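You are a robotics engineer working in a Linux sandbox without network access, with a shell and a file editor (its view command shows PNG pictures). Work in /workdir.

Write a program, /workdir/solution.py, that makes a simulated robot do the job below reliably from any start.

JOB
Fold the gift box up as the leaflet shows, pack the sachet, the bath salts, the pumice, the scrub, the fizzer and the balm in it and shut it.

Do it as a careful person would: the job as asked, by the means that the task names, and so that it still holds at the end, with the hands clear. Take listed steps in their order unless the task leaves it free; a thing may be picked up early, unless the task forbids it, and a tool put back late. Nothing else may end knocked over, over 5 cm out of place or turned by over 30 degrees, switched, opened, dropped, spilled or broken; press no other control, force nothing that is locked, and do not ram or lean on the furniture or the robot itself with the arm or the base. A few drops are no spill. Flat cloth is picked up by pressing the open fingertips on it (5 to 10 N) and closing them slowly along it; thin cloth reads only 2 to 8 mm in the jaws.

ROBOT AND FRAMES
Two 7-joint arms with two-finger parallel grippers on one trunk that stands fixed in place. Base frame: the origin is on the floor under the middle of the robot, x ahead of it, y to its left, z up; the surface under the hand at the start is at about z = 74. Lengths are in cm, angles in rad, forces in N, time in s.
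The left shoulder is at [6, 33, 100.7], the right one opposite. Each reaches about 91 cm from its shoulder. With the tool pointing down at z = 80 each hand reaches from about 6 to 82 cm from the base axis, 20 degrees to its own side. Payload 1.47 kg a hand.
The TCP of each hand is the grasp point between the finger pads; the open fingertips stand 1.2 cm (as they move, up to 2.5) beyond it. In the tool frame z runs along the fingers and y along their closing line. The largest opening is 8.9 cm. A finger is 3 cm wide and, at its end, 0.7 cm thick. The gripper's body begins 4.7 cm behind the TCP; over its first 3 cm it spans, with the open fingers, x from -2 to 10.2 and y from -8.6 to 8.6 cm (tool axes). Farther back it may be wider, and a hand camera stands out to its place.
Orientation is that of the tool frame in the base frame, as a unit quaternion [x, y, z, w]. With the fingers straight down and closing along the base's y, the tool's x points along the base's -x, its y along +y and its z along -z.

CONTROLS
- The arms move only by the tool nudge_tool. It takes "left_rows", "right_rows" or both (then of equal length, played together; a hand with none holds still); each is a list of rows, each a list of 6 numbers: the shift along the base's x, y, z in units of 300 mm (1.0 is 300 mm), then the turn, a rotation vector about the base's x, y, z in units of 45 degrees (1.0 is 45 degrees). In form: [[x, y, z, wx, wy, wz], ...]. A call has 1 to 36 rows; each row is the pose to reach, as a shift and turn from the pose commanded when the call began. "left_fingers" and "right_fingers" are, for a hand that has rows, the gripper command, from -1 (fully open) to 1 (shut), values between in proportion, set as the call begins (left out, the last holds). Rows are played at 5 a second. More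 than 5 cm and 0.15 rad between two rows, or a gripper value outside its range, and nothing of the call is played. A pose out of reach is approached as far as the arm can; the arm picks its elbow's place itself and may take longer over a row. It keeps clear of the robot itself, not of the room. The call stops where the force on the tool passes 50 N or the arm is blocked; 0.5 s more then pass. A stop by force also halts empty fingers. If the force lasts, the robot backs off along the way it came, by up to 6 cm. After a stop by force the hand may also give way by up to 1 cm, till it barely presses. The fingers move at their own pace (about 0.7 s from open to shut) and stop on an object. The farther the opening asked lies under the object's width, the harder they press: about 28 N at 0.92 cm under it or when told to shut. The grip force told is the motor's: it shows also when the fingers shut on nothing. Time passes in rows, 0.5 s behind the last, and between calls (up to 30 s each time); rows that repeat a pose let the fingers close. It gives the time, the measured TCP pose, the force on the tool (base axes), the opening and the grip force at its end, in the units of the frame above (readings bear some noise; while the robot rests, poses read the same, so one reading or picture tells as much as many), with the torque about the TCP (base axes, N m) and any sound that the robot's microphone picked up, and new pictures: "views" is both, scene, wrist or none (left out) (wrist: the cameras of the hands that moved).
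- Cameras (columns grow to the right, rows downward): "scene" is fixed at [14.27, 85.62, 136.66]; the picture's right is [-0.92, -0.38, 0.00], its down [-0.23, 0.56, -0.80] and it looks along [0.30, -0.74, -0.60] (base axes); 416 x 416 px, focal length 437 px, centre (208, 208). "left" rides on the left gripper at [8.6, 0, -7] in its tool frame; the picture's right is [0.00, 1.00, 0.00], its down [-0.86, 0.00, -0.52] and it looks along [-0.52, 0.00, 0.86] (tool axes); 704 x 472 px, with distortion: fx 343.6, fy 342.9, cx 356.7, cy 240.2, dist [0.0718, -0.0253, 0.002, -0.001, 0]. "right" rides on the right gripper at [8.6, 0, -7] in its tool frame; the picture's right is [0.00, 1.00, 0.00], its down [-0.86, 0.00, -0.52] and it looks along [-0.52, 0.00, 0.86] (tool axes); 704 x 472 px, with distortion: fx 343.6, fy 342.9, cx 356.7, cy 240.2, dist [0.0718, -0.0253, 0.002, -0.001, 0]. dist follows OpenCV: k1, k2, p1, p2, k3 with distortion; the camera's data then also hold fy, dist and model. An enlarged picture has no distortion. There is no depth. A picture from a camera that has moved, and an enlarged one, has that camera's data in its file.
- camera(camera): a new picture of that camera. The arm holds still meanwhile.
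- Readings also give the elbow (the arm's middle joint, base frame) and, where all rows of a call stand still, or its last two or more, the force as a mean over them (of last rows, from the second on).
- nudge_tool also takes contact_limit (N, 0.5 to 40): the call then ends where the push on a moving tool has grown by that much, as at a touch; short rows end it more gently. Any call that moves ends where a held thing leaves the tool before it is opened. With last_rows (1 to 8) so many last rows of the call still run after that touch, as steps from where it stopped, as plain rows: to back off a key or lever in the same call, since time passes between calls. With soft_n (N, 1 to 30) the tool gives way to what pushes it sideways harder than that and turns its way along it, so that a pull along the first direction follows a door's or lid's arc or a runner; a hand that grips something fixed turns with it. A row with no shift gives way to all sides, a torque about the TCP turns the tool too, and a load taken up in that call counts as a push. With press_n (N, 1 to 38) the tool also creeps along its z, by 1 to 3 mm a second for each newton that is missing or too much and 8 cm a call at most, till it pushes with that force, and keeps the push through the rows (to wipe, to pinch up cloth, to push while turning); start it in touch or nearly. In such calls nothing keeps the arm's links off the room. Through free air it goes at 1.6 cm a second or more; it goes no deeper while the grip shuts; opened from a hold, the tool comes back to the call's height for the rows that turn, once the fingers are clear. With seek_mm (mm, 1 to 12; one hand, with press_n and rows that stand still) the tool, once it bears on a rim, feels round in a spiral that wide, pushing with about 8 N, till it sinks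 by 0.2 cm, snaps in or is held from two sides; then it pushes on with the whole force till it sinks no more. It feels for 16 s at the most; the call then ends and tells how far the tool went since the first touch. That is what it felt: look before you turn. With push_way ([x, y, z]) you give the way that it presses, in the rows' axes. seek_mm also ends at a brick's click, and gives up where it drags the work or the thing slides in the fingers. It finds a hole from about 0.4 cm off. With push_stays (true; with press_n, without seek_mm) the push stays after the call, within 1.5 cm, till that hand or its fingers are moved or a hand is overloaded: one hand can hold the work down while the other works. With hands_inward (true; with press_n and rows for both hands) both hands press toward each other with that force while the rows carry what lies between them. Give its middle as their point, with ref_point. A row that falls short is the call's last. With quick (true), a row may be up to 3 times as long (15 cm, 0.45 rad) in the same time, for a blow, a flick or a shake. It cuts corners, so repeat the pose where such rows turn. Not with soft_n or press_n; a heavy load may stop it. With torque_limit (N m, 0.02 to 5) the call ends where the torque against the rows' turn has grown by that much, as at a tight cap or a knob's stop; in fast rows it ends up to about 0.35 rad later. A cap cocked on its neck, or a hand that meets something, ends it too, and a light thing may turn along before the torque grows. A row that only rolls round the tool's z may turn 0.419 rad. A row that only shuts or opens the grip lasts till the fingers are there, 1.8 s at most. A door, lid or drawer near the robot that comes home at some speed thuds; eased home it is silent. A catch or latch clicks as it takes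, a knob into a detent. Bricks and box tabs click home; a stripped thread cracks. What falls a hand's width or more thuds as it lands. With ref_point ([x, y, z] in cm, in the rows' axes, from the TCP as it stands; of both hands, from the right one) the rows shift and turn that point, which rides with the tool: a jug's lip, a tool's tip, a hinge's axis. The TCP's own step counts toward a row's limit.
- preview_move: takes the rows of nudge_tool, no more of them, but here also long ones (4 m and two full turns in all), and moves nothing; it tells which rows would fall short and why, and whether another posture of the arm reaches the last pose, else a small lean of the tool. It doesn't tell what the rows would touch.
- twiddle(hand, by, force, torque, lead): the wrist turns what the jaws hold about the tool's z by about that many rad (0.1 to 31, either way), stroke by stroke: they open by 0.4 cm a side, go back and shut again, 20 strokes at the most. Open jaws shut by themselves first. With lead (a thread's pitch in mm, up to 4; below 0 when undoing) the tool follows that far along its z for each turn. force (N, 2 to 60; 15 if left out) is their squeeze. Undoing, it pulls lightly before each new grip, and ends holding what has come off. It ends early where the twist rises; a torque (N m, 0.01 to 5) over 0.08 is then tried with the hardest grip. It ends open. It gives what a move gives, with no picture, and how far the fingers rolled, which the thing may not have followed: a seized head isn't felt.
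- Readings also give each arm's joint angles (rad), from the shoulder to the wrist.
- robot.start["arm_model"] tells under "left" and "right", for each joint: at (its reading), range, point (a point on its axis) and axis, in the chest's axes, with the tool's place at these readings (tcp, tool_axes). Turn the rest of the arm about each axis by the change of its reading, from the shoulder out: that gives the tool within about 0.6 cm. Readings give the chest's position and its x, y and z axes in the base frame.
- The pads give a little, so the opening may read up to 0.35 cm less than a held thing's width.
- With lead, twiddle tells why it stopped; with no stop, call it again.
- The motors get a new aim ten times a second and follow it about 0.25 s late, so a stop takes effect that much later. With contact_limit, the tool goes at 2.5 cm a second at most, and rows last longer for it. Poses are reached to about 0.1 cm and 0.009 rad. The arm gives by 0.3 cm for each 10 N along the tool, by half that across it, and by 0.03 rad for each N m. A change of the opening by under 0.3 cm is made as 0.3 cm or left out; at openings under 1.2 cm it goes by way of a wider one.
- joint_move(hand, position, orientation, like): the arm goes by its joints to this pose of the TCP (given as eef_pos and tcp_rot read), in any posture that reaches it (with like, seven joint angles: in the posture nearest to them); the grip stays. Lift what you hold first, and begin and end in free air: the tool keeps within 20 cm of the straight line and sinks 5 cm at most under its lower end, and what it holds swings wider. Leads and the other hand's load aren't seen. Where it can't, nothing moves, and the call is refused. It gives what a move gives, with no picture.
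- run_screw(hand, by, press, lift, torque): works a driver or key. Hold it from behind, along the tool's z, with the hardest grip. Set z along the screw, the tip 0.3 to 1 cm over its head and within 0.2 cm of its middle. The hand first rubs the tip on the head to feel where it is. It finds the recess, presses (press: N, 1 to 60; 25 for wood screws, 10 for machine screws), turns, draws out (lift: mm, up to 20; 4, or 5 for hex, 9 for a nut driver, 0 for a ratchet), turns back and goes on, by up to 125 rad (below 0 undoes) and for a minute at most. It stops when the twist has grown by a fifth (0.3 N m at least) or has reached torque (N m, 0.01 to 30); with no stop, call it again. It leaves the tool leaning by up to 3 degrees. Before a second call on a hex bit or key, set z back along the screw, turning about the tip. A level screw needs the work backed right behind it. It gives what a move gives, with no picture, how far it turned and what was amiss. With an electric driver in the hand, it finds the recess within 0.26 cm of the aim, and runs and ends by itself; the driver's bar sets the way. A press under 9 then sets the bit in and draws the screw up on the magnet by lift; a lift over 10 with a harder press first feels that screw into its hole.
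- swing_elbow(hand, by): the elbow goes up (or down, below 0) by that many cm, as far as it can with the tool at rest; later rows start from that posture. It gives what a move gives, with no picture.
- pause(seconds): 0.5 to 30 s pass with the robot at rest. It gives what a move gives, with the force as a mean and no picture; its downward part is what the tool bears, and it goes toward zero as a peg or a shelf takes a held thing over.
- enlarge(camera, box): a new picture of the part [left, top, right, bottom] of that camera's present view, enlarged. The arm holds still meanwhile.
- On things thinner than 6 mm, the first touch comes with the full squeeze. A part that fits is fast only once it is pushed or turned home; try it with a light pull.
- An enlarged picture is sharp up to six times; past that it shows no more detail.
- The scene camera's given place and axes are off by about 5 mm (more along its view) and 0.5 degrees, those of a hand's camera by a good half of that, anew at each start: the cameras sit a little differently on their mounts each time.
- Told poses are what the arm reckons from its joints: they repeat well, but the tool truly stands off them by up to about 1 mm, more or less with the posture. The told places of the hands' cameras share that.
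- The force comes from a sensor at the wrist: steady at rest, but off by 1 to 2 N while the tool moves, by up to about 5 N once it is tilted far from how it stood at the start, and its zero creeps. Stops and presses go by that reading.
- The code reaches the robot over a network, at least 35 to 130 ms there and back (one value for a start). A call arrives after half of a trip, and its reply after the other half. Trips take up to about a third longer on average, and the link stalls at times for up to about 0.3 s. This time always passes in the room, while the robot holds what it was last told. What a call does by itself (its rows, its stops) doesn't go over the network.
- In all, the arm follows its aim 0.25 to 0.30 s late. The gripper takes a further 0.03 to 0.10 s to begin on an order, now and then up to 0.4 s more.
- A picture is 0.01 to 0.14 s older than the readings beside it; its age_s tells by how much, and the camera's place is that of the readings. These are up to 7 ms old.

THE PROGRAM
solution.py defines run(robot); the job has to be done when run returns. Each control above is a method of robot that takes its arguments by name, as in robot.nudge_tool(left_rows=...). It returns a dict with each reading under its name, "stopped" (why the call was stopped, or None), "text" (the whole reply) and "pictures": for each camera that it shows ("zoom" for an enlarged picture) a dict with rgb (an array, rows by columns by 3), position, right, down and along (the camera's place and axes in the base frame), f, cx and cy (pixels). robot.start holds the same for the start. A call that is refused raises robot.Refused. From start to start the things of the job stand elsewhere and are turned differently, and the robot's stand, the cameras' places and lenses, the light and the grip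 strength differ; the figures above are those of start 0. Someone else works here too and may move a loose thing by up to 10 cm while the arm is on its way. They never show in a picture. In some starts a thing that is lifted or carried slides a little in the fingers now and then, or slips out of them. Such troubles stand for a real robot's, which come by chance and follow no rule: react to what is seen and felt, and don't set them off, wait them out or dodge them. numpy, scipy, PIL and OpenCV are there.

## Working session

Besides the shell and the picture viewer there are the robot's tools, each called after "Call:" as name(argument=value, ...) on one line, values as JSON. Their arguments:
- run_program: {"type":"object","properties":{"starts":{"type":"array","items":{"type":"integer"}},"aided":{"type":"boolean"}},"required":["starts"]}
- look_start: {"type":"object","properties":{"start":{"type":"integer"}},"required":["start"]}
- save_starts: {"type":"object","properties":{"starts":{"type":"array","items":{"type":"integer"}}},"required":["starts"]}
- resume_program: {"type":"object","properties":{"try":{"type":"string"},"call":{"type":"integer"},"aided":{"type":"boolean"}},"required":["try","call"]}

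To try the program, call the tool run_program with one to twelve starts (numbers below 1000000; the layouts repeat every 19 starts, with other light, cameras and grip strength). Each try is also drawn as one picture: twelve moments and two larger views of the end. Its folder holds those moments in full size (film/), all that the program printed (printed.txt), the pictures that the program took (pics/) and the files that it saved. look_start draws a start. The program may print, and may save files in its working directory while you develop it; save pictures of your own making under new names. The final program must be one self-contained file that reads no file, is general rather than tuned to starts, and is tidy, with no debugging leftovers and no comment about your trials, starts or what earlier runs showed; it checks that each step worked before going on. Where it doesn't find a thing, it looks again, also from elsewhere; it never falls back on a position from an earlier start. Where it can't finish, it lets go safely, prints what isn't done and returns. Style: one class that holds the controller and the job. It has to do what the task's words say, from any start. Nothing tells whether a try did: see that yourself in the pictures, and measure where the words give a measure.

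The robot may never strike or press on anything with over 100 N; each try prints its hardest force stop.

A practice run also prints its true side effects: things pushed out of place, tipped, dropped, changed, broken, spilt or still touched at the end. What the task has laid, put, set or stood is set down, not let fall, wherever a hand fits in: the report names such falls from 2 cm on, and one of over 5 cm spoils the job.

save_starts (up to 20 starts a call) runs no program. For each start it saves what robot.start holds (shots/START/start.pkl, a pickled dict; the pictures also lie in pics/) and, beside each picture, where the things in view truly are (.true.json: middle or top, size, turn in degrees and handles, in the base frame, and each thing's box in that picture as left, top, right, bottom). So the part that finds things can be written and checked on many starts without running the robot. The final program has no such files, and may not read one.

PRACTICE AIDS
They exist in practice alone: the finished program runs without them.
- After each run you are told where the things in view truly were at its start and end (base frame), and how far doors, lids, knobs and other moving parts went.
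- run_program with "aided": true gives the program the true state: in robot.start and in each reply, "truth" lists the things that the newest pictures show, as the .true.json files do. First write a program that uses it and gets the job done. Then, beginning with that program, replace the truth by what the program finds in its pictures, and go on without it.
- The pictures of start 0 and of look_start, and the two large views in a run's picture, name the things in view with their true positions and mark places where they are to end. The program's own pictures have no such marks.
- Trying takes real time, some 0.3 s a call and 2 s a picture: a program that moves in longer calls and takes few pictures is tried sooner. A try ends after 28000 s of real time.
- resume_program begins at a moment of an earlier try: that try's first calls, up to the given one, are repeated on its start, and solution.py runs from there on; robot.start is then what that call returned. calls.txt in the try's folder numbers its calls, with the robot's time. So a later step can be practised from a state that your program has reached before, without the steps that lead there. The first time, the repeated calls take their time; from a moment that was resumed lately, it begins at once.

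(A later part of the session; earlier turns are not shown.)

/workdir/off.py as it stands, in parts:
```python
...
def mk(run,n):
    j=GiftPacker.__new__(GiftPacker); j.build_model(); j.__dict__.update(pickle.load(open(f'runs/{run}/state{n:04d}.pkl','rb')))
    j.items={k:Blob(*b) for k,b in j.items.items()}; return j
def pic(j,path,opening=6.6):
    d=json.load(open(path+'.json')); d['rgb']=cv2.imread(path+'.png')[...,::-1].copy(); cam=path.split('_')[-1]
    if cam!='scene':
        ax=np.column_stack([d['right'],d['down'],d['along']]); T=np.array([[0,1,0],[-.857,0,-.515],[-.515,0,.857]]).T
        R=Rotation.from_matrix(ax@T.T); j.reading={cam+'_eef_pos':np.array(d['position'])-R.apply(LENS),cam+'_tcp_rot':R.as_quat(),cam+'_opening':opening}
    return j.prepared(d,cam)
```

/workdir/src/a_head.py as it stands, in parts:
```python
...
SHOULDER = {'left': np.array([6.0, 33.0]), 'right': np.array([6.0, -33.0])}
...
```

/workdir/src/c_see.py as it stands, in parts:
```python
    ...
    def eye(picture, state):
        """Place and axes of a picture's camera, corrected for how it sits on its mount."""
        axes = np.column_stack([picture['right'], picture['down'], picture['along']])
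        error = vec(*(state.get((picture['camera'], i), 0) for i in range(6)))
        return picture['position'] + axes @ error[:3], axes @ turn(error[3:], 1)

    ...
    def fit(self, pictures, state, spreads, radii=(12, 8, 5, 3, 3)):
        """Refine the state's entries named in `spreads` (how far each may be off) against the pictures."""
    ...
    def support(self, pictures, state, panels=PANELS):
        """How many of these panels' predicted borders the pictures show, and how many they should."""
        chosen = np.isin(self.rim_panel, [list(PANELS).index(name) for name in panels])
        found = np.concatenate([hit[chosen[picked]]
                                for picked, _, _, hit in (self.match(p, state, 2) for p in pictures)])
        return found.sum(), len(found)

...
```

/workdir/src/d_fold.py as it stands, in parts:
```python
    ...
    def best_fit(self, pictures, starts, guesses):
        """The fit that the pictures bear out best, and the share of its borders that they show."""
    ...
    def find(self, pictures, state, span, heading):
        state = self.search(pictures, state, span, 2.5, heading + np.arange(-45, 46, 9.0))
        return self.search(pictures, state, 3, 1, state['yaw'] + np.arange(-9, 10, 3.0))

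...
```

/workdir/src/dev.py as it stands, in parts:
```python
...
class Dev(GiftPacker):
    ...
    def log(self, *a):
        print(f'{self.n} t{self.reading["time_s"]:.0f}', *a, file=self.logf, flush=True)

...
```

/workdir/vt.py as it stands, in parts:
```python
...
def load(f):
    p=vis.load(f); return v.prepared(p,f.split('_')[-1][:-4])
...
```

```bash
cd /workdir && cat > kin.py <<'EOF'
import pickle, numpy as np, cv2
from scipy.spatial.transform import Rotation as R
M=pickle.load(open('shots/0/start.pkl','rb'))['arm_model']
def fk(hand,q):
    m=M[hand]; T=np.eye(3); t=np.zeros(3); P=[];A=[]
    for p,a,q0,qi in zip(m['point'],m['axis'],m['at'],q):
        p=T@np.array(p)+t; a=T@np.array(a); a/=np.linalg.norm(a); P.append(p);A.append(a)
        r=R.from_rotvec(a*(qi-q0)).as_matrix(); T=r@T; t=r@(t-p)+p
    tcp=T@np.array(m['tcp'])+t; rot=T@np.array(m['tool_axes']).T
    J=np.array([[*np.cross(a,tcp-p),*(a*30)] for p,a in zip(P,A)]).T
    return tcp+(0,0,100.7),rot,J,P[3]+(0,0,100.7)
def cond(hand,q):
    J=fk(hand,q)[2]; Ji=np.linalg.pinv(J)
    return np.linalg.svd(J)[1][-1].round(1), np.linalg.norm(Ji[:,:3],axis=0).round(3)
def selfmotion(hand,q,steps,d):
    q=np.array(q,float); p0,r0,_,_=fk(hand,q); n0=None; out=[]
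    for i in range(steps):
        J=fk(hand,q)[2]; n=np.linalg.svd(J)[2][-1]
        n*=np.sign(n@n0) if n0 is not None else np.sign(n[2]*d)
        n0=n; q+=0.05*n
        for _ in range(3):
            p,r,J,e=fk(hand,q); q+=np.linalg.pinv(J)@np.r_[p0-p,30*R.from_matrix(r0@r.T).as_rotvec()]
        out.append(q.copy())
    return out
if __name__=='__main__':
    np.set_printoptions(precision=2,suppress=True,linewidth=200)
    for n,q in [('254',[-0.35,-0.09,0.97,2.9,0.19,0.26,2.01]),('254b',[-0.4,0,1,2.8,-.1,.3,2.2]),('swung',[-0.7,-0.19,1.42,2.87,0.56,0.31,1.75]),('258',[0,-.2,.8,3,.4,.3,2]),('242',[-.2,-.2,.9,2.9,.4,.3,1.9]),('230',[0,.3,.5,2.5,-.3,.4,2.5]),('257',[-1.2,-.6,1.8,2.6,1,.6,1.5])]:
        print(n,fk('left',q)[0],cond('left',q))
    q=[-0.35,-0.09,0.97,2.9,0.19,0.26,2.01]
    for d in (1,-1):
        for qq in selfmotion('left',q,90,d)[5::6]: print(d,qq,fk('left',qq)[3],cond('left',qq))
EOF
python3 kin.py
```

```text
254 [31.19 17.64 75.33] (np.float64(3.0), array([0.14, 0.1 , 0.25]))
254b [32.95 14.57 75.99] (np.float64(2.6), array([0.14, 0.12, 0.3 ]))
swung [31.18 17.21 75.41] (np.float64(3.0), array([0.16, 0.09, 0.28]))
258 [26.36 17.66 75.15] (np.float64(4.9), array([0.09, 0.07, 0.14]))
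242 [31.7  16.52 77.41] (np.float64(4.9), array([0.09, 0.07, 0.13]))
230 [39.76 11.94 73.96] (np.float64(8.1), array([0.04, 0.04, 0.07]))
257 [39.22 18.44 76.25] (np.float64(8.7), array([0.07, 0.04, 0.1 ]))
1 [-0.52 -0.12  1.17  2.89  0.31  0.27  1.93] [  7.18  28.12 130.04] (np.float64(2.7), array([0.16, 0.11, 0.29]))
1 [-0.65 -0.16  1.34  2.88  0.47  0.29  1.81] [  6.27  26.78 129.81] (np.float64(2.8), array([0.16, 0.1 , 0.29]))
1 [-0.74 -0.23  1.48  2.87  0.66  0.33  1.68] [  4.94  24.94 129.33] (np.float64(3.3), array([0.14, 0.08, 0.26]))
1 [-0.79 -0.33  1.57  2.84  0.87  0.4   1.53] [  3.02  22.52 128.4 ] (np.float64(4.3), array([0.11, 0.06, 0.2 ]))
1 [-0.81 -0.47  1.61  2.82  1.06  0.51  1.4 ] [  0.4   19.56 126.66] (np.float64(5.8), array([0.09, 0.04, 0.16]))
1 [-0.8  -0.65  1.63  2.79  1.22  0.67  1.3 ] [ -2.7   16.39 123.81] (np.float64(7.5), array([0.07, 0.04, 0.12]))
1 [-0.8  -0.85  1.63  2.78  1.34  0.84  1.24] [ -5.78  13.48 119.83] (np.float64(9.4), array([0.07, 0.04, 0.09]))
1 [-0.79 -1.06  1.62  2.77  1.43  1.03  1.2 ] [ -8.41  11.17 114.9 ] (np.float64(11.2), array([0.06, 0.04, 0.07]))
1 [-0.78 -1.27  1.62  2.77  1.52  1.23  1.18] [-10.33   9.64 109.26] (np.float64(12.3), array([0.06, 0.04, 0.06]))
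1 [-0.77 -1.48  1.61  2.77  1.59  1.43  1.18] [-11.39   8.98 103.2 ] (np.float64(11.9), array([0.06, 0.04, 0.06]))
1 [-0.76 -1.69  1.61  2.77  1.67  1.63  1.19] [-11.53   9.23  97.02] (np.float64(11.1), array([0.06, 0.04, 0.06]))
1 [-0.75 -1.9   1.61  2.77  1.75  1.82  1.22] [-10.74  10.39  91.  ] (np.float64(10.0), array([0.06, 0.04, 0.06]))
1 [-0.73 -2.11  1.62  2.78  1.84  2.01  1.25] [-9.11 12.39 85.45] (np.float64(8.7), array([0.07, 0.04, 0.07]))
1 [-0.71 -2.31  1.64  2.8   1.95  2.19  1.31] [-6.78 15.09 80.65] (np.float64(7.4), array([0.07, 0.04, 0.09]))
1 [-0.68 -2.5   1.68  2.82  2.08  2.36  1.4 ] [-4.05 18.27 76.87] (np.float64(6.2), array([0.08, 0.04, 0.11]))
-1 [-0.16 -0.07  0.76  2.9   0.1   0.26  2.07] [  8.21  29.7  130.2 ] (np.float64(3.5), array([0.1 , 0.08, 0.2 ]))
-1 [ 0.03 -0.06  0.55  2.9   0.04  0.26  2.12] [  8.53  30.19 130.22] (np.float64(4.2), array([0.07, 0.07, 0.15]))
-1 [ 0.23 -0.06  0.33  2.9  -0.02  0.25  2.15] [  8.78  30.58 130.23] (np.float64(4.9), array([0.05, 0.06, 0.11]))
-1 [ 0.43 -0.06  0.12  2.9  -0.07  0.26  2.19] [  9.    30.93 130.24] (np.float64(5.4), array([0.04, 0.05, 0.08]))
-1 [ 0.63 -0.05 -0.1   2.9  -0.11  0.26  2.22] [  9.21  31.26 130.24] (np.float64(5.5), array([0.05, 0.04, 0.07]))
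-1 [ 0.84 -0.06 -0.31  2.9  -0.15  0.26  2.25] [  9.42  31.6  130.23] (np.float64(5.3), array([0.06, 0.04, 0.08]))
-1 [ 1.04 -0.06 -0.52  2.9  -0.2   0.26  2.28] [  9.65  31.97 130.22] (np.float64(4.7), array([0.08, 0.05, 0.11]))
-1 [ 1.24 -0.07 -0.74  2.9  -0.26  0.26  2.32] [  9.93  32.42 130.2 ] (np.float64(4.1), array([0.11, 0.06, 0.15]))
-1 [ 1.43 -0.08 -0.95  2.89 -0.34  0.27  2.38] [ 10.3   33.02 130.15] (np.float64(3.4), array([0.13, 0.08, 0.2 ]))
-1 [ 1.61 -0.11 -1.15  2.89 -0.44  0.28  2.45] [ 10.83  33.9  130.05] (np.float64(3.0), array([0.15, 0.1 , 0.25]))
-1 [ 1.76 -0.15 -1.34  2.88 -0.58  0.31  2.55] [ 11.62  35.27 129.84] (np.float64(2.9), array([0.15, 0.11, 0.28]))
-1 [ 1.86 -0.23 -1.48  2.86 -0.76  0.36  2.68] [ 12.76  37.43 129.34] (np.float64(3.3), array([0.13, 0.1 , 0.25]))
-1 [ 1.91 -0.35 -1.56  2.83 -0.96  0.44  2.81] [ 14.24  40.55 128.28] (np.float64(4.5), array([0.09, 0.09, 0.2 ]))
-1 [ 1.93 -0.5  -1.6   2.81 -1.13  0.58  2.93] [ 15.89  44.54 126.29] (np.float64(6.1), array([0.06, 0.07, 0.15]))
-1 [ 1.93 -0.69 -1.61  2.79 -1.27  0.74  3.01] [ 17.46  48.84 123.14] (np.float64(8.0), array([0.05, 0.07, 0.11]))
```

```bash
cd /workdir && d=runs/087_start248; sed -E 's/\[ +/[/g; s/ +/ /g' $d/log.txt | awk '/== packing the balm/{f=1} f' | sed -E 's/ t[0-9]+ / /; s/ \[[-0-9. ]+\] -?[0-9.]+$//' | grep -vE "\. (move|let_go) l" | awk '!/ \. /{print; next} {split($0,a,"["); split(a[2],b," "); if (b[3]+0<8) print}' | head -70 | cut -c1-140; ls $d/pics | tail -3
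```

```text
617 == packing the balm
617 grip [30. 0. 0.]
623 sight balm [70.7 -9.8] 222 e
624 . move r [12.49 -22.96 4.05] [0.2 -0. 0. ] 5.96 g0
625 . move r [12.45 -22.94 1.01] [0.1 0. 0. ] 5.96 g0
626 . move r [12.45 -22.94 1.02] [0. -0. 0.1] 3.15 g0
627 . move r [12.45 -22.94 1.01] [0. -0.1 0.1] 2.77 g0
628 . move r [12.45 -22.94 1.02] [0. -0.1 0.1] 2.37 g0
632 . move r [12.51 -22.92 5.01] [0. 0. -0.2] 2.37 g0
642 look52 lr 455/464 58.11 13.12 -0.1 e(-0.1 0.1 -0.1) fwr88 wt85/81 iw95/98 bw27 l24 fl52/55 nw91 nfe86/90 nbe85 nwg102 fw88 ffe85/90 fbe8
642 grip [30. 0. 0.]
647 sight balm [65.5 -8.2] 204 e
647 grip [33. 0. 0.]
652 sight balm [65.5 -8. ] 218 e
653 . move r [7.37 -21.11 3.89] [0. -0.1 0. ] 5.96 g0
654 . move r [7.42 -21.12 0.95] [-0. 0. -0.2] 5.96 g0
655 . move r [7.42 -21.13 0.97] [-0.1 0.1 -0. ] 3.55 g18
656 . move r [7.4 -21.09 4.25] [-0.1 -0.1 -0.6] 3.55 g18
657 STOP stopped in row 6 (right hand): the held thing left the tool; the commanded pose is now the measured one
657 . move r [0.03 -13.96 4.23] [-0.1 -0.2 -0.2] 3.11 g0
671 look53 lr 455/469 58.10 13.14 -0.1 e(-0.1 0.1 -0.1) fwr88 wt85/81 iw95/98 bw27 l24 fl52/55 nw91 nfe86/90 nbe86 nwg102 fw88 ffe85/90 fbe8
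684 sight balm [61.1 -3.8] 176 e
688 sight balm [61.1 -3.5] 179 e
688 grip [38. 0. 0.]
694 sight balm False False
696 sight balm False False
698 sight balm False False
701 SWING [11.6, -14.9, 123.7] [11.2, -9.79, 118.71]
713 sight balm [61.1 -3.8] 184 e
726 grip [38. 0. 0.]
731 sight balm False False
733 sight balm False False
735 sight balm False False
749 sight balm [61.1 -3.8] 186 e
753 sight balm [61.2 -3.4] 186 e
753 grip [38. 0. 0.]
759 sight balm False False
761 sight balm False False
763 sight balm False False
777 sight balm [61.1 -3.8] 190 e
790 grip [38. 0. 0.]
795 sight balm False False
797 sight balm False False
799 sight balm False False
814 look54 lr 458/470 58.10 13.16 -0.0 e(-0.1 0.2 -0.0) fwr88 wt85/81 iw95/98 bw27 l24 fl52/55 nw91 nfe86/90 nbe86 nwg102 fw88 ffe85/90 fbe8
827 sight balm [61.1 -3.8] 180 e
831 sight balm [61.1 -3.6] 177 e
831 grip [38. 0. 0.]
837 sight balm False False
839 sight balm False False
841 sight balm False False
855 sight balm [61.1 -3.8] 180 e
868 grip [38. 0. 0.]
873 sight balm False False
875 sight balm False False
877 sight balm False False
881 SWING [4.51, -17.4, 125.99] [4.97, -10.91, 120.6]
892 sight balm [61.1 -3.8] 174 e
896 sight balm [61. -3.6] 187 e
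896 grip [38. 0. 0.]
902 sight balm False False
904 sight balm False False
906 sight balm False False
920 sight balm [61.1 -3.8] 183 e
924 sight balm [61.1 -3.5] 172 e
924 grip [38. 0. 0.]
930 sight balm False False
932 sight balm False False
934 sight balm False False
949 look55 lr 456/470 58.11 13.15 -0.1 e(-0.1 0.2 -0.1) fwr87/90 wt85/81 iw95/98 bw27 l24 fl52/55 nw91 nfe86/90 nbe86 nwg102 fw88 ffe85/90 f
994_right.png
996_right.json
996_right.png
```

View /workdir/runs/087_start248/film.png

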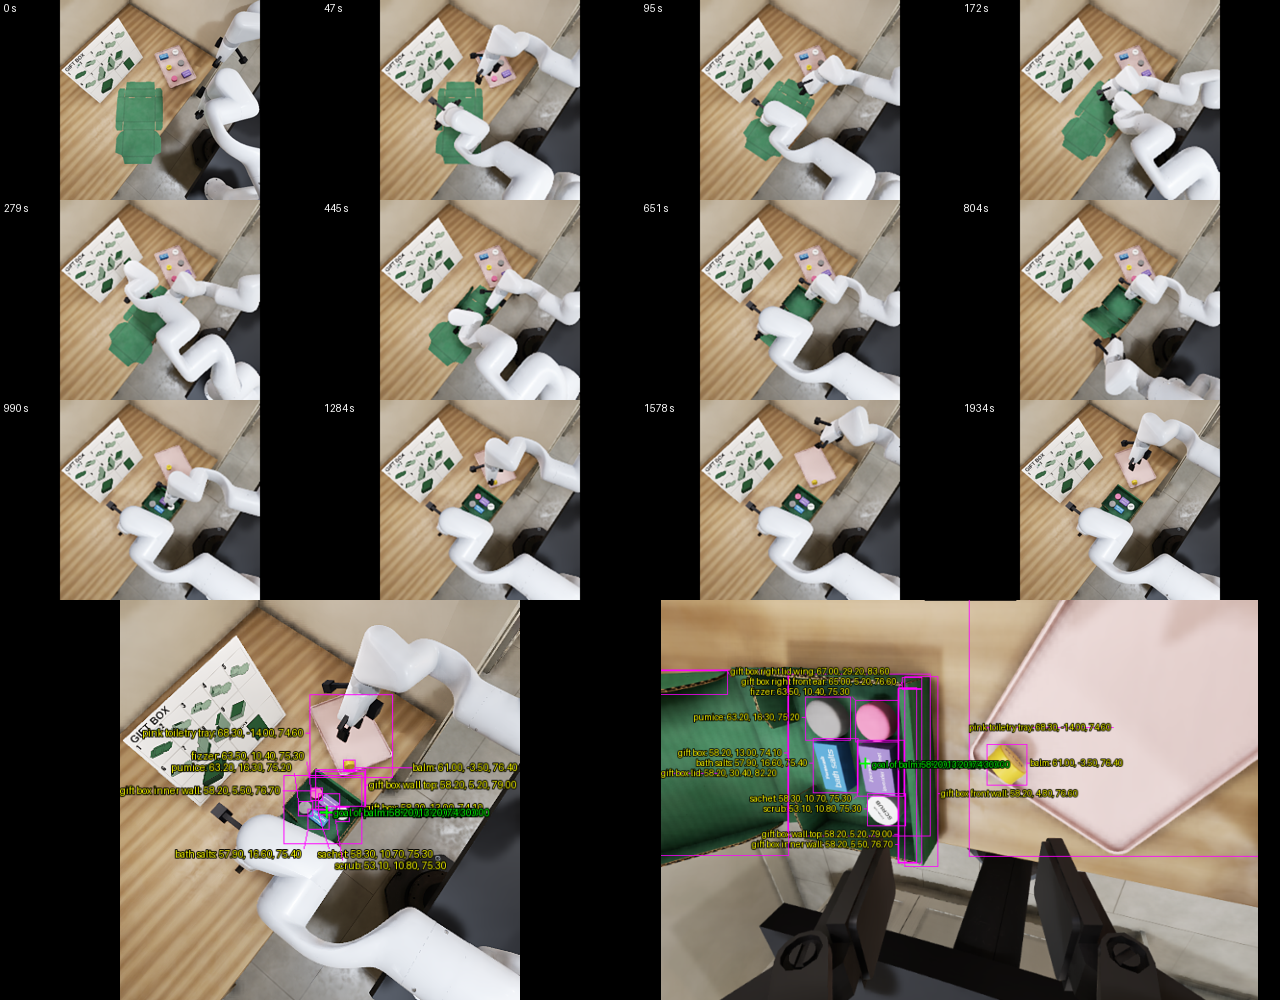

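```bash
cd /workdir && cat off.py; ls runs/087_start248/pics | grep -E "^(684|688|69[3-9])"; python3 - <<'EOF'
import json,cv2,numpy as np,glob
t=json.load(open(glob.glob('shots/1/pics/*scene.true.json')[0]))
for x in (t if isinstance(t,list) else t['things']):
    if 'gift' not in x['name']: print(x['name'],x.get('size'),x.get('centre'))
ims=[cv2.imread(f) for n in (684,688,694,696,698,753) for f in glob.glob(f'runs/087_start248/pics/{n}_right.png')]
print(len(ims))
ims=[cv2.resize(i,(470,315)) for i in ims]
while len(ims)<6: ims.append(ims[0]*0)
cv2.imwrite('v.png',np.vstack([np.hstack(ims[:3]),np.hstack(ims[3:6])]))
EOF
```

```text
# offline helper: job object + picture loader
import glob,json,pickle,cv2,numpy as np
src=''.join(open(f).read() for f in sorted(glob.glob('src/[a-f]_*.py'))); exec(src)
def mk(run,n):
    j=GiftPacker.__new__(GiftPacker); j.build_model(); j.__dict__.update(pickle.load(open(f'runs/{run}/state{n:04d}.pkl','rb')))
    j.items={k:Blob(*b) for k,b in j.items.items()}; return j
def pic(j,path,opening=6.6):
    d=json.load(open(path+'.json')); d['rgb']=cv2.imread(path+'.png')[...,::-1].copy(); cam=path.split('_')[-1]
    if cam!='scene':
        ax=np.column_stack([d['right'],d['down'],d['along']]); T=np.array([[0,1,0],[-.857,0,-.515],[-.515,0,.857]]).T
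        R=Rotation.from_matrix(ax@T.T); j.reading={cam+'_eef_pos':np.array(d['position'])-R.apply(LENS),cam+'_tcp_rot':R.as_quat(),cam+'_opening':opening}
    return j.prepared(d,cam)
699_left.json
699_left.png
sachet [5.6, 3.8, 2.1] [58.6, -13.4, 75.6]
bath salts [5.8, 3.0, 2.2] [78.1, -14.5, 75.7]
pumice [4.2, 4.2, 1.9] [66.2, -17.9, 75.5]
scrub [4.2, 4.2, 2.0] [74.0, -22.0, 75.6]
fizzer [3.8, 3.8, 2.0] [62.8, -5.8, 75.6]
balm [3.6, 3.6, 1.7] [70.5, -10.2, 75.4]
pink toiletry tray [19.0, 28.0, 1.3] [68.3, -14.0, 74.6]
1
```

View /workdir/v.png

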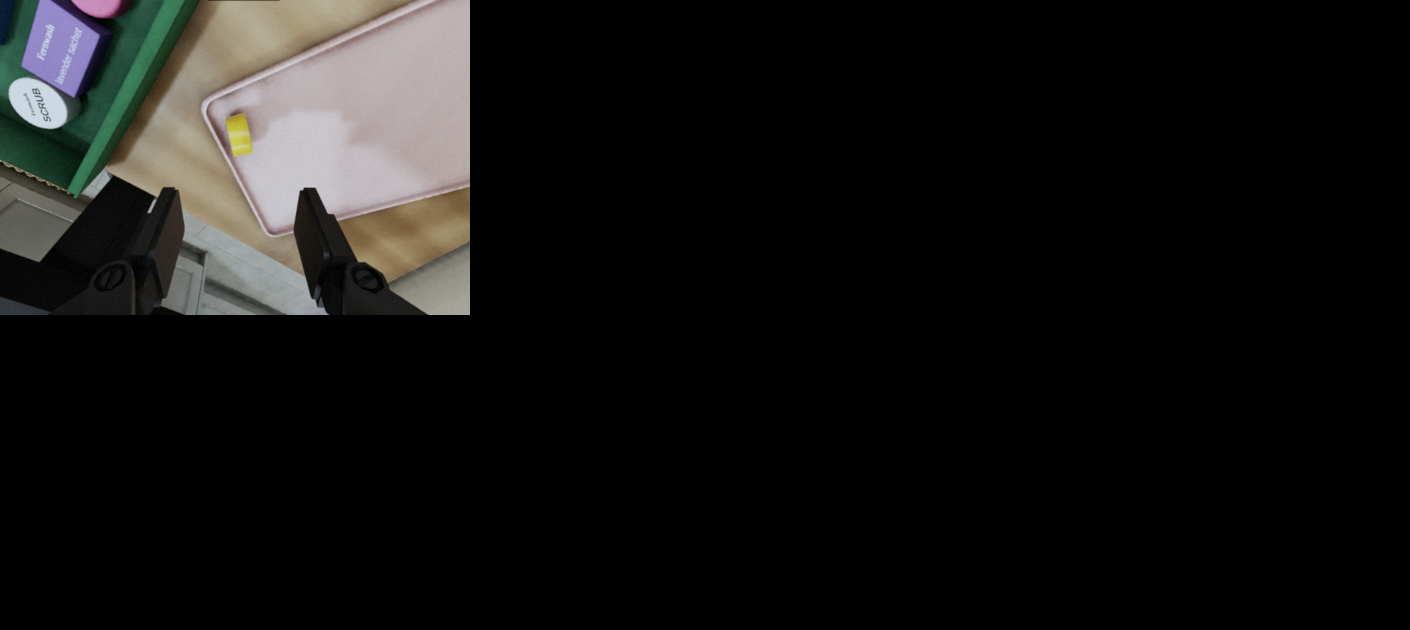

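```bash
cd /workdir && d=runs/087_start263; sed -E 's/\[ +/[/g; s/ +/ /g' $d/log.txt | awk '/== shutting/{f=1} f' | grep -v ' \. ' | sed -E 's/ t[0-9]+ / /' | cut -c1-190 | head -30; for d in runs/08[67]_*; do grep look $d/log.txt | tail -1 | sed -E 's/.*look[0-9]+ //; s/ nw[0-9].*//' ; done
```

```text
624 == shutting the lid
627 SWING [4.01, -18.3, 126.5] [-1.09, -9.49, 117.49]
630 look50 r 186/189 48.07 15.68 0.0 e(-0.1 0.8 0.0) fwr90 wt85/80 iw95/99 bw29 l22 fl52 nw93 nfe89 nbe87 nwg101 fw88 ffe84/90 fbe85 fwg101
654 look51 lr 279/308 48.24 15.03 -0.3 e(-0.2 -0.1 -0.3) fwr91 wt85/82 iw95/99 bw85/90 l97/91 fl55/88 nw92 nfe89 nbe87/90 nwg101 fw91 ffe84/90 fbe85/89 fwg101
658 SWING [11.2, -12.9, 121.99] [9.71, -7.7, 115.92]
660 look52 r 108/114 48.17 15.94 -0.3 e(-0.2 0.8 -0.3) fwr91 wt85/82 iw95/99 bw84/90 l95/91 fl55/88 nw92 nfe89 nbe87/90 nwg101 fw90 ffe84/90 fbe85/89 fwg101
681 SWING [8.53, -4.5, 108.9] [8.91, -6.7, 114.4]
685 look53 lr 297/327 48.44 15.49 -0.6 e(-0.1 -0.1 -0.6) fwr92/90 wt85/82 iw95/99 bw83/89 l98/92 fl55/87 nw93 nfe89 nbe87/90 nwg101 fw91 ffe84/90 fbe85/90 fwg101
689 SWING [12.01, -15.39, 123.9] [9.4, -7.3, 115.28]
691 look54 r 105/115 48.38 16.46 -0.5 e(-0.1 0.9 -0.5) fwr92/90 wt85/82 iw95/99 bw82/89 l97/92 fl55/87 nw93 nfe89 nbe87/90 nwg101 fw90 ffe84/90 fbe85/90 fwg101
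712 SWING [8.81, -4.4, 108.49] [9.4, -7.0, 114.9]
716 look55 lr 332/361 48.62 16.12 -1.1 e(-0.1 -0.1 -0.1) fwr92/90 wt85/82 iw95/98 bw81/87 l99/93 fl55/85 nw92 nfe89 nbe87/90 nwg101 fw91/89 ffe84/90 fbe85/89 fwg101
719 SWING [10.29, -13.89, 123.09] [9.39, -8.01, 116.61]
722 look56 r 108/116 48.62 17.04 -1.1 e(-0.1 0.8 -0.1) fwr92/90 wt85/82 iw95/98 bw80/87 l98/93 fl55/85 nw92 nfe89 nbe87/90 nwg101 fw90 ffe84/90 fbe85/89 fwg101
746 look57 lr 296/326 48.78 16.63 -1.4 e(-0.1 -0.1 -0.4) fwr92/90 wt85/82 iw95/98 bw81/88 l100/93 fl55/85 nw93 nfe89 nbe87/90 nwg101 fw91/89 ffe84/90 fbe85/89 fwg101
751 look58 r 108/116 48.82 17.61 -1.4 e(-0.1 0.9 -0.4) fwr92/90 wt85/82 iw95/98 bw80/88 l99/93 fl55/85 nw93 nfe89 nbe87/90 nwg101 fw90 ffe84/90 fbe85/89 fwg101
775 look59 lr 297/327 48.98 17.17 -2.0 e(-0.1 -0.1 0.0) fwr92/90 wt85/82 iw95/98 bw81/87 l100/93 fl55/86 nw93 nfe89 nbe87/90 nwg101 fw91/89 ffe84/90 fbe85/89 fwg101
775 run > shut > ensure > ensure RuntimeError('shutting the lid has failed')
lr 332/332 39.05 19.59 -0.2 e(-0.1 0.1 -0.2) fwr89 wt85/82 iw95/98 bw90 l90 fl85/88
lr 310/316 43.10 18.54 -0.2 e(-0.1 -0.1 -0.2) fwr90 wt85/82 iw95 bw91/89 l91 fl85/88
lr 316/320 43.13 18.50 0.0 e(-0.1 0.0 0.0) fwr89 wt85/82 iw95/98 bw90 l91 fl85
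lr 326/334 43.14 18.40 -0.1 e(0.0 -0.0 -0.1) fwr90 wt85/82 iw95/98 bw90 l91 fl85/87
lr 6/323 25.87 -13.17 128.2 e(-6.0 -2.4 290.2) fwr88 wt85/81 iw95/98 bw31/0 l22 fl53
lr 311/313 41.13 19.63 -0.0 e(-0.1 0.0 -0.0) fwr89 wt85/82 iw95/98 bw91 l91 fl85/88
lr 458/470 58.07 13.19 -0.1 e(-0.1 0.2 -0.1) fwr87/90 wt85/81 iw95/98 bw27 l24 fl52/55
lr 352/359 42.67 14.31 -5.1 e(0.1 0.0 -0.1)
lr 320/352 59.29 14.22 -0.5 e(-0.1 0.3 0.5) fwr87/90 wt85 iw95/97 bw91 l90 fl85/88
lr 318/322 43.02 18.40 -0.7 e(-0.1 0.1 0.3) fwr89 wt85/82 iw95/98 bw90 l91 fl85
lr 331/333 38.09 19.63 0.3 e(-0.0 0.0 0.3) fwr90 wt85/81 iw95/99 bw90 l91 fl85/88
lr 297/327 48.98 17.17 -2.0 e(-0.1 -0.1 0.0) fwr92/90 wt85/82 iw95/98 bw81/87 l100/93 fl55/86
```

```bash
cd /workdir && for d in runs/08[67]_*; do echo -n "$d: "; awk '/== shutting/{f=1} f' $d/log.txt | grep look | head -1 | sed -E 's/.*look[0-9]+ //; s/ fwr.*//' | tr '\n' ' '; grep -A1 calibrated $d/log.txt | tail -1 | sed -E 's/ +/ /g'; done; d=runs/087_start263; grep look $d/log.txt | sed -E 's/ t[0-9]+ look[0-9]+//; s/ [0-9.]+ [0-9.]+ [-0-9.]+ e/ /; s/\).*/)/' | tr '\n' ';'; ls $d/pics | tail -4; cat vis.py | head -30
```

```text
runs/086_start228: r 168/170 39.07 19.93 -0.5 e(-0.0 0.0 0.5) 43 t50 [-0.13 -0.09 -0.47 0.28 -0.04 -0.14 -0.27 0.01 0.54 0.12 0.12 0.14]
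runs/086_start230: r 186/191 43.02 18.91 0.3 e(0.0 -0.1 0.3) 44 t57 [-0.1 -0.21 -0.31 0.18 0.01 -0.01 -0.01 -0.13 -0.05 0.07 -0.28 0.04]
runs/086_start232: r 183/189 43.07 18.94 0.2 e(-0.0 -0.1 0.2) 43 t58 [-0.04 -0.36 -0.22 0.08 0.02 -0.09 -0.08 -0.01 0.05 0.07 -0.17 0.26]
runs/086_start234: r 182/190 43.01 18.88 0.1 e(0.0 -0.0 0.1) 43 t56 [-0.09 -0.13 -0.32 0.07 0.12 0.12 0.19 0.2 -0.27 -0.1 -0.03 -0.19]
runs/086_start236: 43 t54 [-0.23 -0.33 0.49 0.22 0.16 -0.01 0.12 0.03 0.28 -0.18 0.19 -0.01]
runs/086_start242: r 194/194 41.03 19.94 -0.2 e(-0.1 -0.1 -0.2) 43 t51 [-0.1 -0.38 -0.05 0.03 0.03 0.1 -0.06 -0.3 -0.06 0.12 -0.11 0. ]
runs/087_start248: 43 t56 [-0.29 -0.06 0.15 -0.06 -0.47 -0.03 -0.02 0.17 0.02 0.08 -0.25 -0.11]
runs/087_start254: 44 t57 [ 0.09 0.05 0.63 -0.08 0.25 -0.06 0.16 -0.21 -0.32 0.22 0.12 -0.2 ]
runs/087_start255: r 186/189 59.10 14.43 0.3 e(-0.1 0.4 0.3) 42 t54 [-0.04 0.27 -0.33 -0.1 -0.15 -0.11 -0.43 -0.04 0.11 0.08 -0. 0.13]
runs/087_start257: r 188/195 42.92 18.79 -0.7 e(-0.1 -0.0 0.3) 43 t54 [-0.21 -0.23 -0. 0.1 0.07 -0.05 0.35 -0.29 -0.14 0.09 -0.01 0.34]
runs/087_start258: r 191/193 38.01 19.92 0.3 e(0.0 -0.1 0.3) 43 t52 [-0.1 0.13 -0.56 -0.05 0.2 -0.03 -0.19 0.01 -0.39 0.09 -0.2 0.08]
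runs/087_start263: r 186/189 48.07 15.68 0.0 e(-0.1 0.8 0.0) 43 t59 [-0.26 -0.34 -0.35 0.18 -0.13 -0.09 -0.4 0.14 -0.08 0.16 -0.06 0.21]
0 srl 424/512 (0.7 -0.1 -0.7);11 rllll 893/981 (-0.4 -0.3 -0.3);49 r 109/132 (0.1 0.3 -0.3);56 l 76/86 (-0.1 0.1 -0.3);74 lr 367/394 (-0.1 0.1 -0.2);80 r 120/129 (-0.0 0.3 -0.1);87 l 50/63 (-0.0 0.1 0.1);95 l 49/54 (-0.0 -0.0 -0.0);114 lr 377/397 (-0.1 0.1 -0.6);120 r 109/128 (0.1 0.2 -0.8);127 l 79/79 (0.0 0.0 -0.4);145 lr 373/415 (0.0 0.1 -0.7);151 r 97/109 (0.0 0.1 -0.9);158 l 55/69 (0.0 0.2 -0.6);166 l 51/57 (-0.1 0.2 -0.5);185 lr 343/396 (-0.0 0.1 -0.7);191 r 95/95 (-0.0 0.1 -0.8);198 l 172/189 (0.0 0.2 -0.7);207 l 190/221 (-0.1 0.0 -0.7);211 l 94/95 (0.1 -0.0 -0.6);220 l 196/235 (-0.0 0.1 -0.7);231 l 115/116 (0.0 0.0 -0.7);239 r 81/87 (-0.2 0.4 -0.8);248 r 137/179 (-0.1 0.4 0.1);253 r 161/206 (-0.2 0.4 0.0);263 r 154/208 (-0.1 0.4 -0.2);273 r 192/232 (-0.0 0.4 -0.3);283 r 199/240 (-0.0 0.4 -0.3);287 r 55/65 (-0.0 0.5 -0.4);295 r 45/58 (-0.1 0.4 -0.3);337 lr 333/386 (-0.1 0.1 -0.6);341 r 60/60 (-0.2 0.5 -0.5);348 l 187/217 (-0.0 0.0 -0.8);352 l 48/48 (0.0 0.0 -0.7);365 l 229/248 (-0.1 0.1 -0.5);379 l 186/205 (-0.1 0.0 -0.5);382 l 213/247 (-0.1 0.0 -0.8);396 l 238/277 (-0.1 0.0 -0.8);413 l 228/274 (-0.1 -0.0 0.1);416 l 186/206 (-0.2 0.1 -0.1);430 l 182/200 (-0.2 0.1 -0.1);447 l 184/202 (-0.1 0.1 -0.1);450 l 188/211 (-0.1 0.1 -0.1);464 l 277/301 (-0.1 0.1 -0.1);507 r 26/29 (-0.0 0.4 0.0);529 r 28/31 (-0.0 0.4 0.0);549 r 24/26 (-0.2 0.4 -0.0);571 r 24/26 (-0.3 0.4 0.1);592 r 26/28 (-0.2 0.4 0.0);613 r 25/27 (-0.2 0.4 0.1);630 r 186/189 (-0.1 0.8 0.0);654 lr 279/308 (-0.2 -0.1 -0.3);660 r 108/114 (-0.2 0.8 -0.3);685 lr 297/327 (-0.1 -0.1 -0.6);691 r 105/115 (-0.1 0.9 -0.5);716 lr 332/361 (-0.1 -0.1 -0.1);722 r 108/116 (-0.1 0.8 -0.1);746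 lr 296/326 (-0.1 -0.1 -0.4);751 r 108/116 (-0.1 0.9 -0.4);775 lr 297/327 (-0.1 -0.1 0.0);836_left.json
836_left.png
837_right.json
837_right.png
import numpy as np, cv2, json
def load(f):
    p=json.load(open(f[:-4]+'.json')); p={k:(np.array(v) if isinstance(v,list) else v) for k,v in p.items()}
    p['rgb']=cv2.imread(f)[:,:,::-1].copy(); return p
def project(p,X):
    d=X-p['position']; z=d@p['along']; x=d@p['right']/z; y=d@p['down']/z
    if p.get('dist') is not None:
        k1,k2,p1,p2,k3=p['dist']; r=x*x+y*y; g=1+k1*r+k2*r*r+k3*r**3
        x,y=x*g+2*p1*x*y+p2*(r+2*x*x), y*g+p1*(r+2*y*y)+2*p2*x*y
    return np.stack([p['cx']+p['f']*x,p['cy']+p.get('fy',p['f'])*y],-1)
def rect(p,c,yaw,xr,yr,s,z):
    a=np.radians(yaw); R=np.array([[np.cos(a),-np.sin(a),0],[np.sin(a),np.cos(a),0],[0,0,1]])
    u,v=np.meshgrid(np.arange(yr[0],yr[1],1/s),np.arange(xr[0],xr[1],1/s))
    X=np.stack([v,u,0*u],-1)@R.T+[c[0],c[1],z]
    q=project(p,X).astype(np.float32)
    return cv2.remap(p['rgb'],q[...,0]-0.5,q[...,1]-0.5,cv2.INTER_CUBIC)
```

```bash
cd /workdir && python3 - <<'EOF'
import glob,re,os
seen={}
for d in sorted(glob.glob('runs/0[5-8]*')):
    if not os.path.exists(d+'/log.txt'): continue
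    s=open(d+'/log.txt').read()
    i=s.find('== the near wall')
    if i<0: continue
    r=l=None
    for m in re.finditer(r'\. move ([rl]) \[([^\]]*)\] \[([^\]]*)\]',s[i:i+9000]):
        p=list(map(float,m[2].split())); f=list(map(float,m[3].split()))
        if m[1]=='r' and f[2]>22 and r is None: r=p[2]
        if m[1]=='l' and f[2]>3.5 and l is None: l=p[2]
    seen[d.split('start')[1]]=(r,l)
print(seen)
EOF
python3 - <<'EOF'
import json
for s in ('263','255','257'):
    import glob
    f=sorted(glob.glob(f'/workdir/runs/087_start{s}/look00[01].pkl'))[0]
    import pickle; d=pickle.load(open(f,'rb')); print(s,d['reading']['chest position'],d['reading']['chest axes'],d['reading']['right_eef_pos'],d['reading']['right_joint angles'])
EOF
grep -E "^(83|120|150|151|152|153|154|191|194) t" runs/087_start263/log.txt | grep " r \[" | sed -E 's/ +/ /g'; grep -E " r \[" runs/087_start263/log.txt | awk '$1>205 && $1<340' | sed -E 's/\[ +/[/g; s/ +/ /g' | awk '{if ($10+0>8 || $11+0>8) print}' | cut -c1-90 | head -20
```

```text
{'18': (1.27, -0.97), '1': (1.26, -1.01), '13': (1.23, -1.46), '190': (1.28, -0.97), '191': (1.27, -0.97), '193': (1.28, -0.97), '195': (1.33, -0.95), '198': (1.22, -0.89), '204': (1.26, -0.92), '209': (1.21, -0.97), '210': (1.22, -0.94), '212': (1.2, -0.98), '214': (1.24, -0.94), '217': (None, -0.98), '223': (1.23, -1.07), '228': (1.21, -0.99), '230': (1.18, -0.99), '232': (1.22, -0.93), '234': (1.17, -1.38), '236': (1.09, -0.99), '242': (1.16, -0.98), '248': (1.23, -1.01), '254': (1.13, -0.92), '255': (1.41, -1.02), '257': (1.19, -0.97), '258': (1.15, -0.98), '263': (1.64, -0.99)}
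263 [0.0, -0.01, 100.7] [[1.0, 0.0004, 0.0], [-0.0004, 1.0, 0.0], [0.0, 0.0, 1.0]] [50.19, -24.29, 100.53] [1.281, -0.173, -1.023, 2.023, -0.159, 1.215, -2.817]
255 [0.0, 0.01, 100.71] [[1.0, 0.0004, 0.0], [-0.0004, 1.0, 0.0], [0.0, 0.0, 1.0]] [42.07, -19.27, 100.69] [1.412, -0.517, -0.876, 2.218, -0.405, 1.297, -2.421]
257 [-0.01, -0.02, 100.71] [[1.0, 0.0004, 0.0], [-0.0004, 1.0, 0.0], [0.0, 0.0, 1.0]] [39.56, -33.61, 108.33] [-1.082, -0.728, 0.716, 2.136, 0.452, 1.595, 2.642]
83 t116 . move r [ 4.73 -2.87 1.64] [-8.9 -6.4 27.5] 0.0 g21 [-1.9 -1.2 2.2 1.4 1.8 1.1 -1.8] -8.0
150 t229 . move r [-4.51 -2.97 10.02] [ 0.1 0.3 -0.1] 0.0 g18 [-1.4 -0.8 2. 1.9 1.7 1. -1.8] -10.0
152 t231 . move r [-4.55 -2.96 1.66] [-0. 0.2 0.2] 0.0 g18 [-1.5 -1. 2.1 1.9 1.9 1. -1.9] -7.0
153 t233 . move r [-4.47 -2.92 1.6 ] [-1.9 -1.2 7.5] 0.0 g20 [-1.5 -1. 2.1 1.9 1.9 1. -1.9] -7.0
154 t235 . move r [-4.36 -2.85 1.58] [-9.4 -7.7 29.6] 0.0 g21 [-1.5 -1. 2.1 1.9 1.9 1. -1.9] -7.0
194 t310 . move r [ 0.19 -5.82 1.44] [-4.2 -4.1 19.9] 5.11 g5 [-1.6 -1. 2.2 1.8 1.8 1.1 -2. ] -8.0
215 t362 . fold_ear r [0.04 -5.69 1.45] [-2.9 -2.7 22.1] 5.11 g5 [-1.6 -1. 2.2 1.8 1.8 1.1
309 t524 . move r [0.14 -7.37 4.55] [-1.9 -3.9 10.6] 2.43 g2 [-1.5 -1.1 1.9 1.6 1.4 1.2 0.
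321 t542 . move r [0.19 -8.08 1.83] [-4.3 -10.6 13.9] 0.97 g25 [-1.6 -1.3 1.9 1.3 1.2 1.3 
323 t546 . move r [0.21 -8.09 1.71] [-3. -8.6 12.7] 0.97 g28 [-1.6 -1.3 1.9 1.3 1.2 1.3 0.
```

```bash
cd /workdir && ls runs/087_start263/pics | grep png | sort -n | head -24 | tr '\n' ' '; cat > t1.py <<'EOF'
from off import *
import sys
run=sys.argv[1]; j=mk(run,11)
files=sorted([f[:-4] for f in glob.glob(f'runs/{run}/pics/*.png')],key=lambda f:int(f.split('/')[-1].split('_')[0]))
cal=files[8:14]; print([c.split('/')[-1] for c in cal])
def find(meta):
    for f in files:
        if f.endswith(str(meta['camera'])) and np.allclose(json.load(open(f+'.json'))['position'],meta['position'],atol=1e-3): return f
for dz in (0,float(sys.argv[2])):
    def P(f,o=8.89):
        p=pic(j,f,o)
        if f.endswith('right'): p['position']=p['position']-(0,0,dz)
        return p
    pictures=[P(f) for f in cal]
    spreads={(hand,i):0.3 for hand in SHOULDER for i in range(6)}
    st=j.fit(pictures,j.box,{**spreads,'x':1,'y':1,'yaw':3})
    print(dz,np.round([st[k] for k in spreads],2),[tuple(map(int,j.support([p],st))) for p in pictures])
    for lf in sorted(glob.glob(f'runs/{run}/look*.pkl'))[2:52]:
        L=pickle.load(open(lf,'rb'))
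        if [str(p['camera']) for p in L['pictures']]!=['right'] or L['n'] not in range(0,700) : continue
        f=find(L['pictures'][0]); 
        s={**L['after'],**{k:st[k] for k in spreads}}
        s,share=j.best_fit([P(f,L['reading']['right_opening'])],[s],[{}]); c=L['truth']['gift box']['centre']
        print(f"{L['n']}:({s['x']-c[0]:.1f} {s['y']-c[1]:.1f})",end=' ')
    print()
EOF
python3 t1.py 087_start263 0.43
```

```text
000_left.png 000_right.png 000_scene.png 004_right.png 007_left.png 009_left.png 011_left.png 014_left.png 024_right.png 031_right.png 038_right.png 043_left.png 048_left.png 053_left.png 060_right.png 069_left.png 090_left.png 091_right.png 098_right.png 107_left.png 117_left.png 139_left.png 140_right.png 147_right.png ['024_right', '031_right', '038_right', '043_left', '048_left', '053_left']
0 [-0.27 -0.34 -0.35  0.18 -0.12 -0.1  -0.39  0.14 -0.09  0.16 -0.06  0.2 ] [(137, 138), (97, 120), (200, 215), (196, 199), (139, 139), (202, 211)]
49:(0.1 0.3) 80:(-0.0 0.3) 120:(0.1 0.2) 151:(0.0 0.1) 191:(-0.0 0.2) 239:(-0.2 0.5) 248:(-0.1 0.4) 253:(-0.2 0.4) 263:(-0.1 0.4) 273:(-0.0 0.4) 283:(-0.0 0.4) 287:(-0.0 0.5) 295:(-0.1 0.4) 341:(-0.2 0.5) 507:(-0.0 0.4) 529:(-0.0 0.4) 549:(-0.2 0.4) 571:(-0.3 0.4) 592:(-0.2 0.4) 613:(-0.2 0.4) 630:(-0.1 0.8) 
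0.43 [-0.25 -0.34 -0.35  0.2  -0.1  -0.16 -0.36  0.19 -0.46  0.03 -0.03  0.09] [(136, 138), (97, 120), (206, 212), (196, 199), (138, 139), (202, 211)]
49:(0.1 0.1) 80:(0.0 0.1) 120:(0.1 0.1) 151:(0.0 -0.1) 191:(0.0 -0.0) 239:(-0.1 0.2) 248:(0.0 0.3) 253:(-0.1 0.1) 263:(-0.0 0.3) 273:(0.0 0.3) 283:(0.0 0.3) 287:(0.1 0.4) 295:(0.1 0.3) 341:(-0.1 0.4) 507:(0.1 0.3) 529:(0.1 0.4) 549:(-0.1 0.4) 571:(-0.1 0.4) 592:(-0.0 0.4) 613:(-0.0 0.4) 630:(-0.1 0.2) 
```

```bash
cd /workdir && python3 - <<'EOF'
import glob,re,os
for d in sorted(glob.glob('runs/08[067]*')):
    s=open(d+'/log.txt').read()
    i=s.find('== laying'); e=s.find('== the near wall')
    if i<0 or e-i<300: continue
    out={'r':[],'l':[]}
    for m in re.finditer(r'\. move ([rl]) \[([^\]]*)\] \[([^\]]*)\]',s[i:e]):
        p=list(map(float,m[2].split())); f=list(map(float,m[3].split()))
        if f[2]>4: out[m[1]].append((p[2],f[2]))
    print(d[-3:],out['r'][:2],out['l'][:2])
EOF
```

```text
209 [(1.21, 7.2), (1.21, 11.8)] [(0.28, 8.0), (0.27, 11.9)]
210 [(1.27, 4.8), (1.27, 11.2)] [(0.33, 8.2), (0.32, 11.6)]
212 [(1.2, 5.6), (1.19, 11.6)] [(0.28, 7.4), (0.27, 11.7)]
214 [(1.24, 6.2), (1.23, 11.6)] [(0.31, 8.5), (0.3, 12.0)]
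217 [(1.27, 5.2), (1.26, 11.4)] [(0.29, 6.6), (0.29, 11.6)]
223 [(1.19, 8.0), (1.19, 11.8)] [(0.25, 7.9), (0.24, 11.6)]
228 [(1.25, 7.3), (1.24, 11.7)] [(0.26, 7.8), (0.25, 12.2)]
232 [(1.27, 6.2), (1.27, 11.3)] [(0.3, 7.9), (0.29, 11.7)]
234 [(1.18, 5.5), (1.17, 11.5)] [(0.28, 6.7), (0.27, 11.7)]
236 [(1.14, 4.6), (1.12, 11.0)] [(0.28, 6.6), (0.27, 11.6)]
242 [(1.2, 7.4), (1.19, 11.6)] [(0.3, 8.1), (0.3, 11.6)]
248 [(1.24, 4.6), (1.23, 11.1)] [(0.26, 6.9), (0.26, 11.8)]
254 [(1.15, 7.3), (1.15, 11.6)] [(0.3, 7.9), (0.29, 11.8)]
255 [(1.43, 5.4), (1.41, 11.2)] [(0.24, 5.9), (0.24, 11.4)]
257 [(1.22, 5.9), (1.22, 11.7)] [(0.28, 8.8), (0.28, 11.5)]
258 [(1.16, 7.3), (1.16, 11.6)] [(0.29, 7.0), (0.28, 12.2)]
263 [(1.63, 7.0), (1.62, 11.4)] [(0.27, 7.6), (0.27, 11.8)]
```

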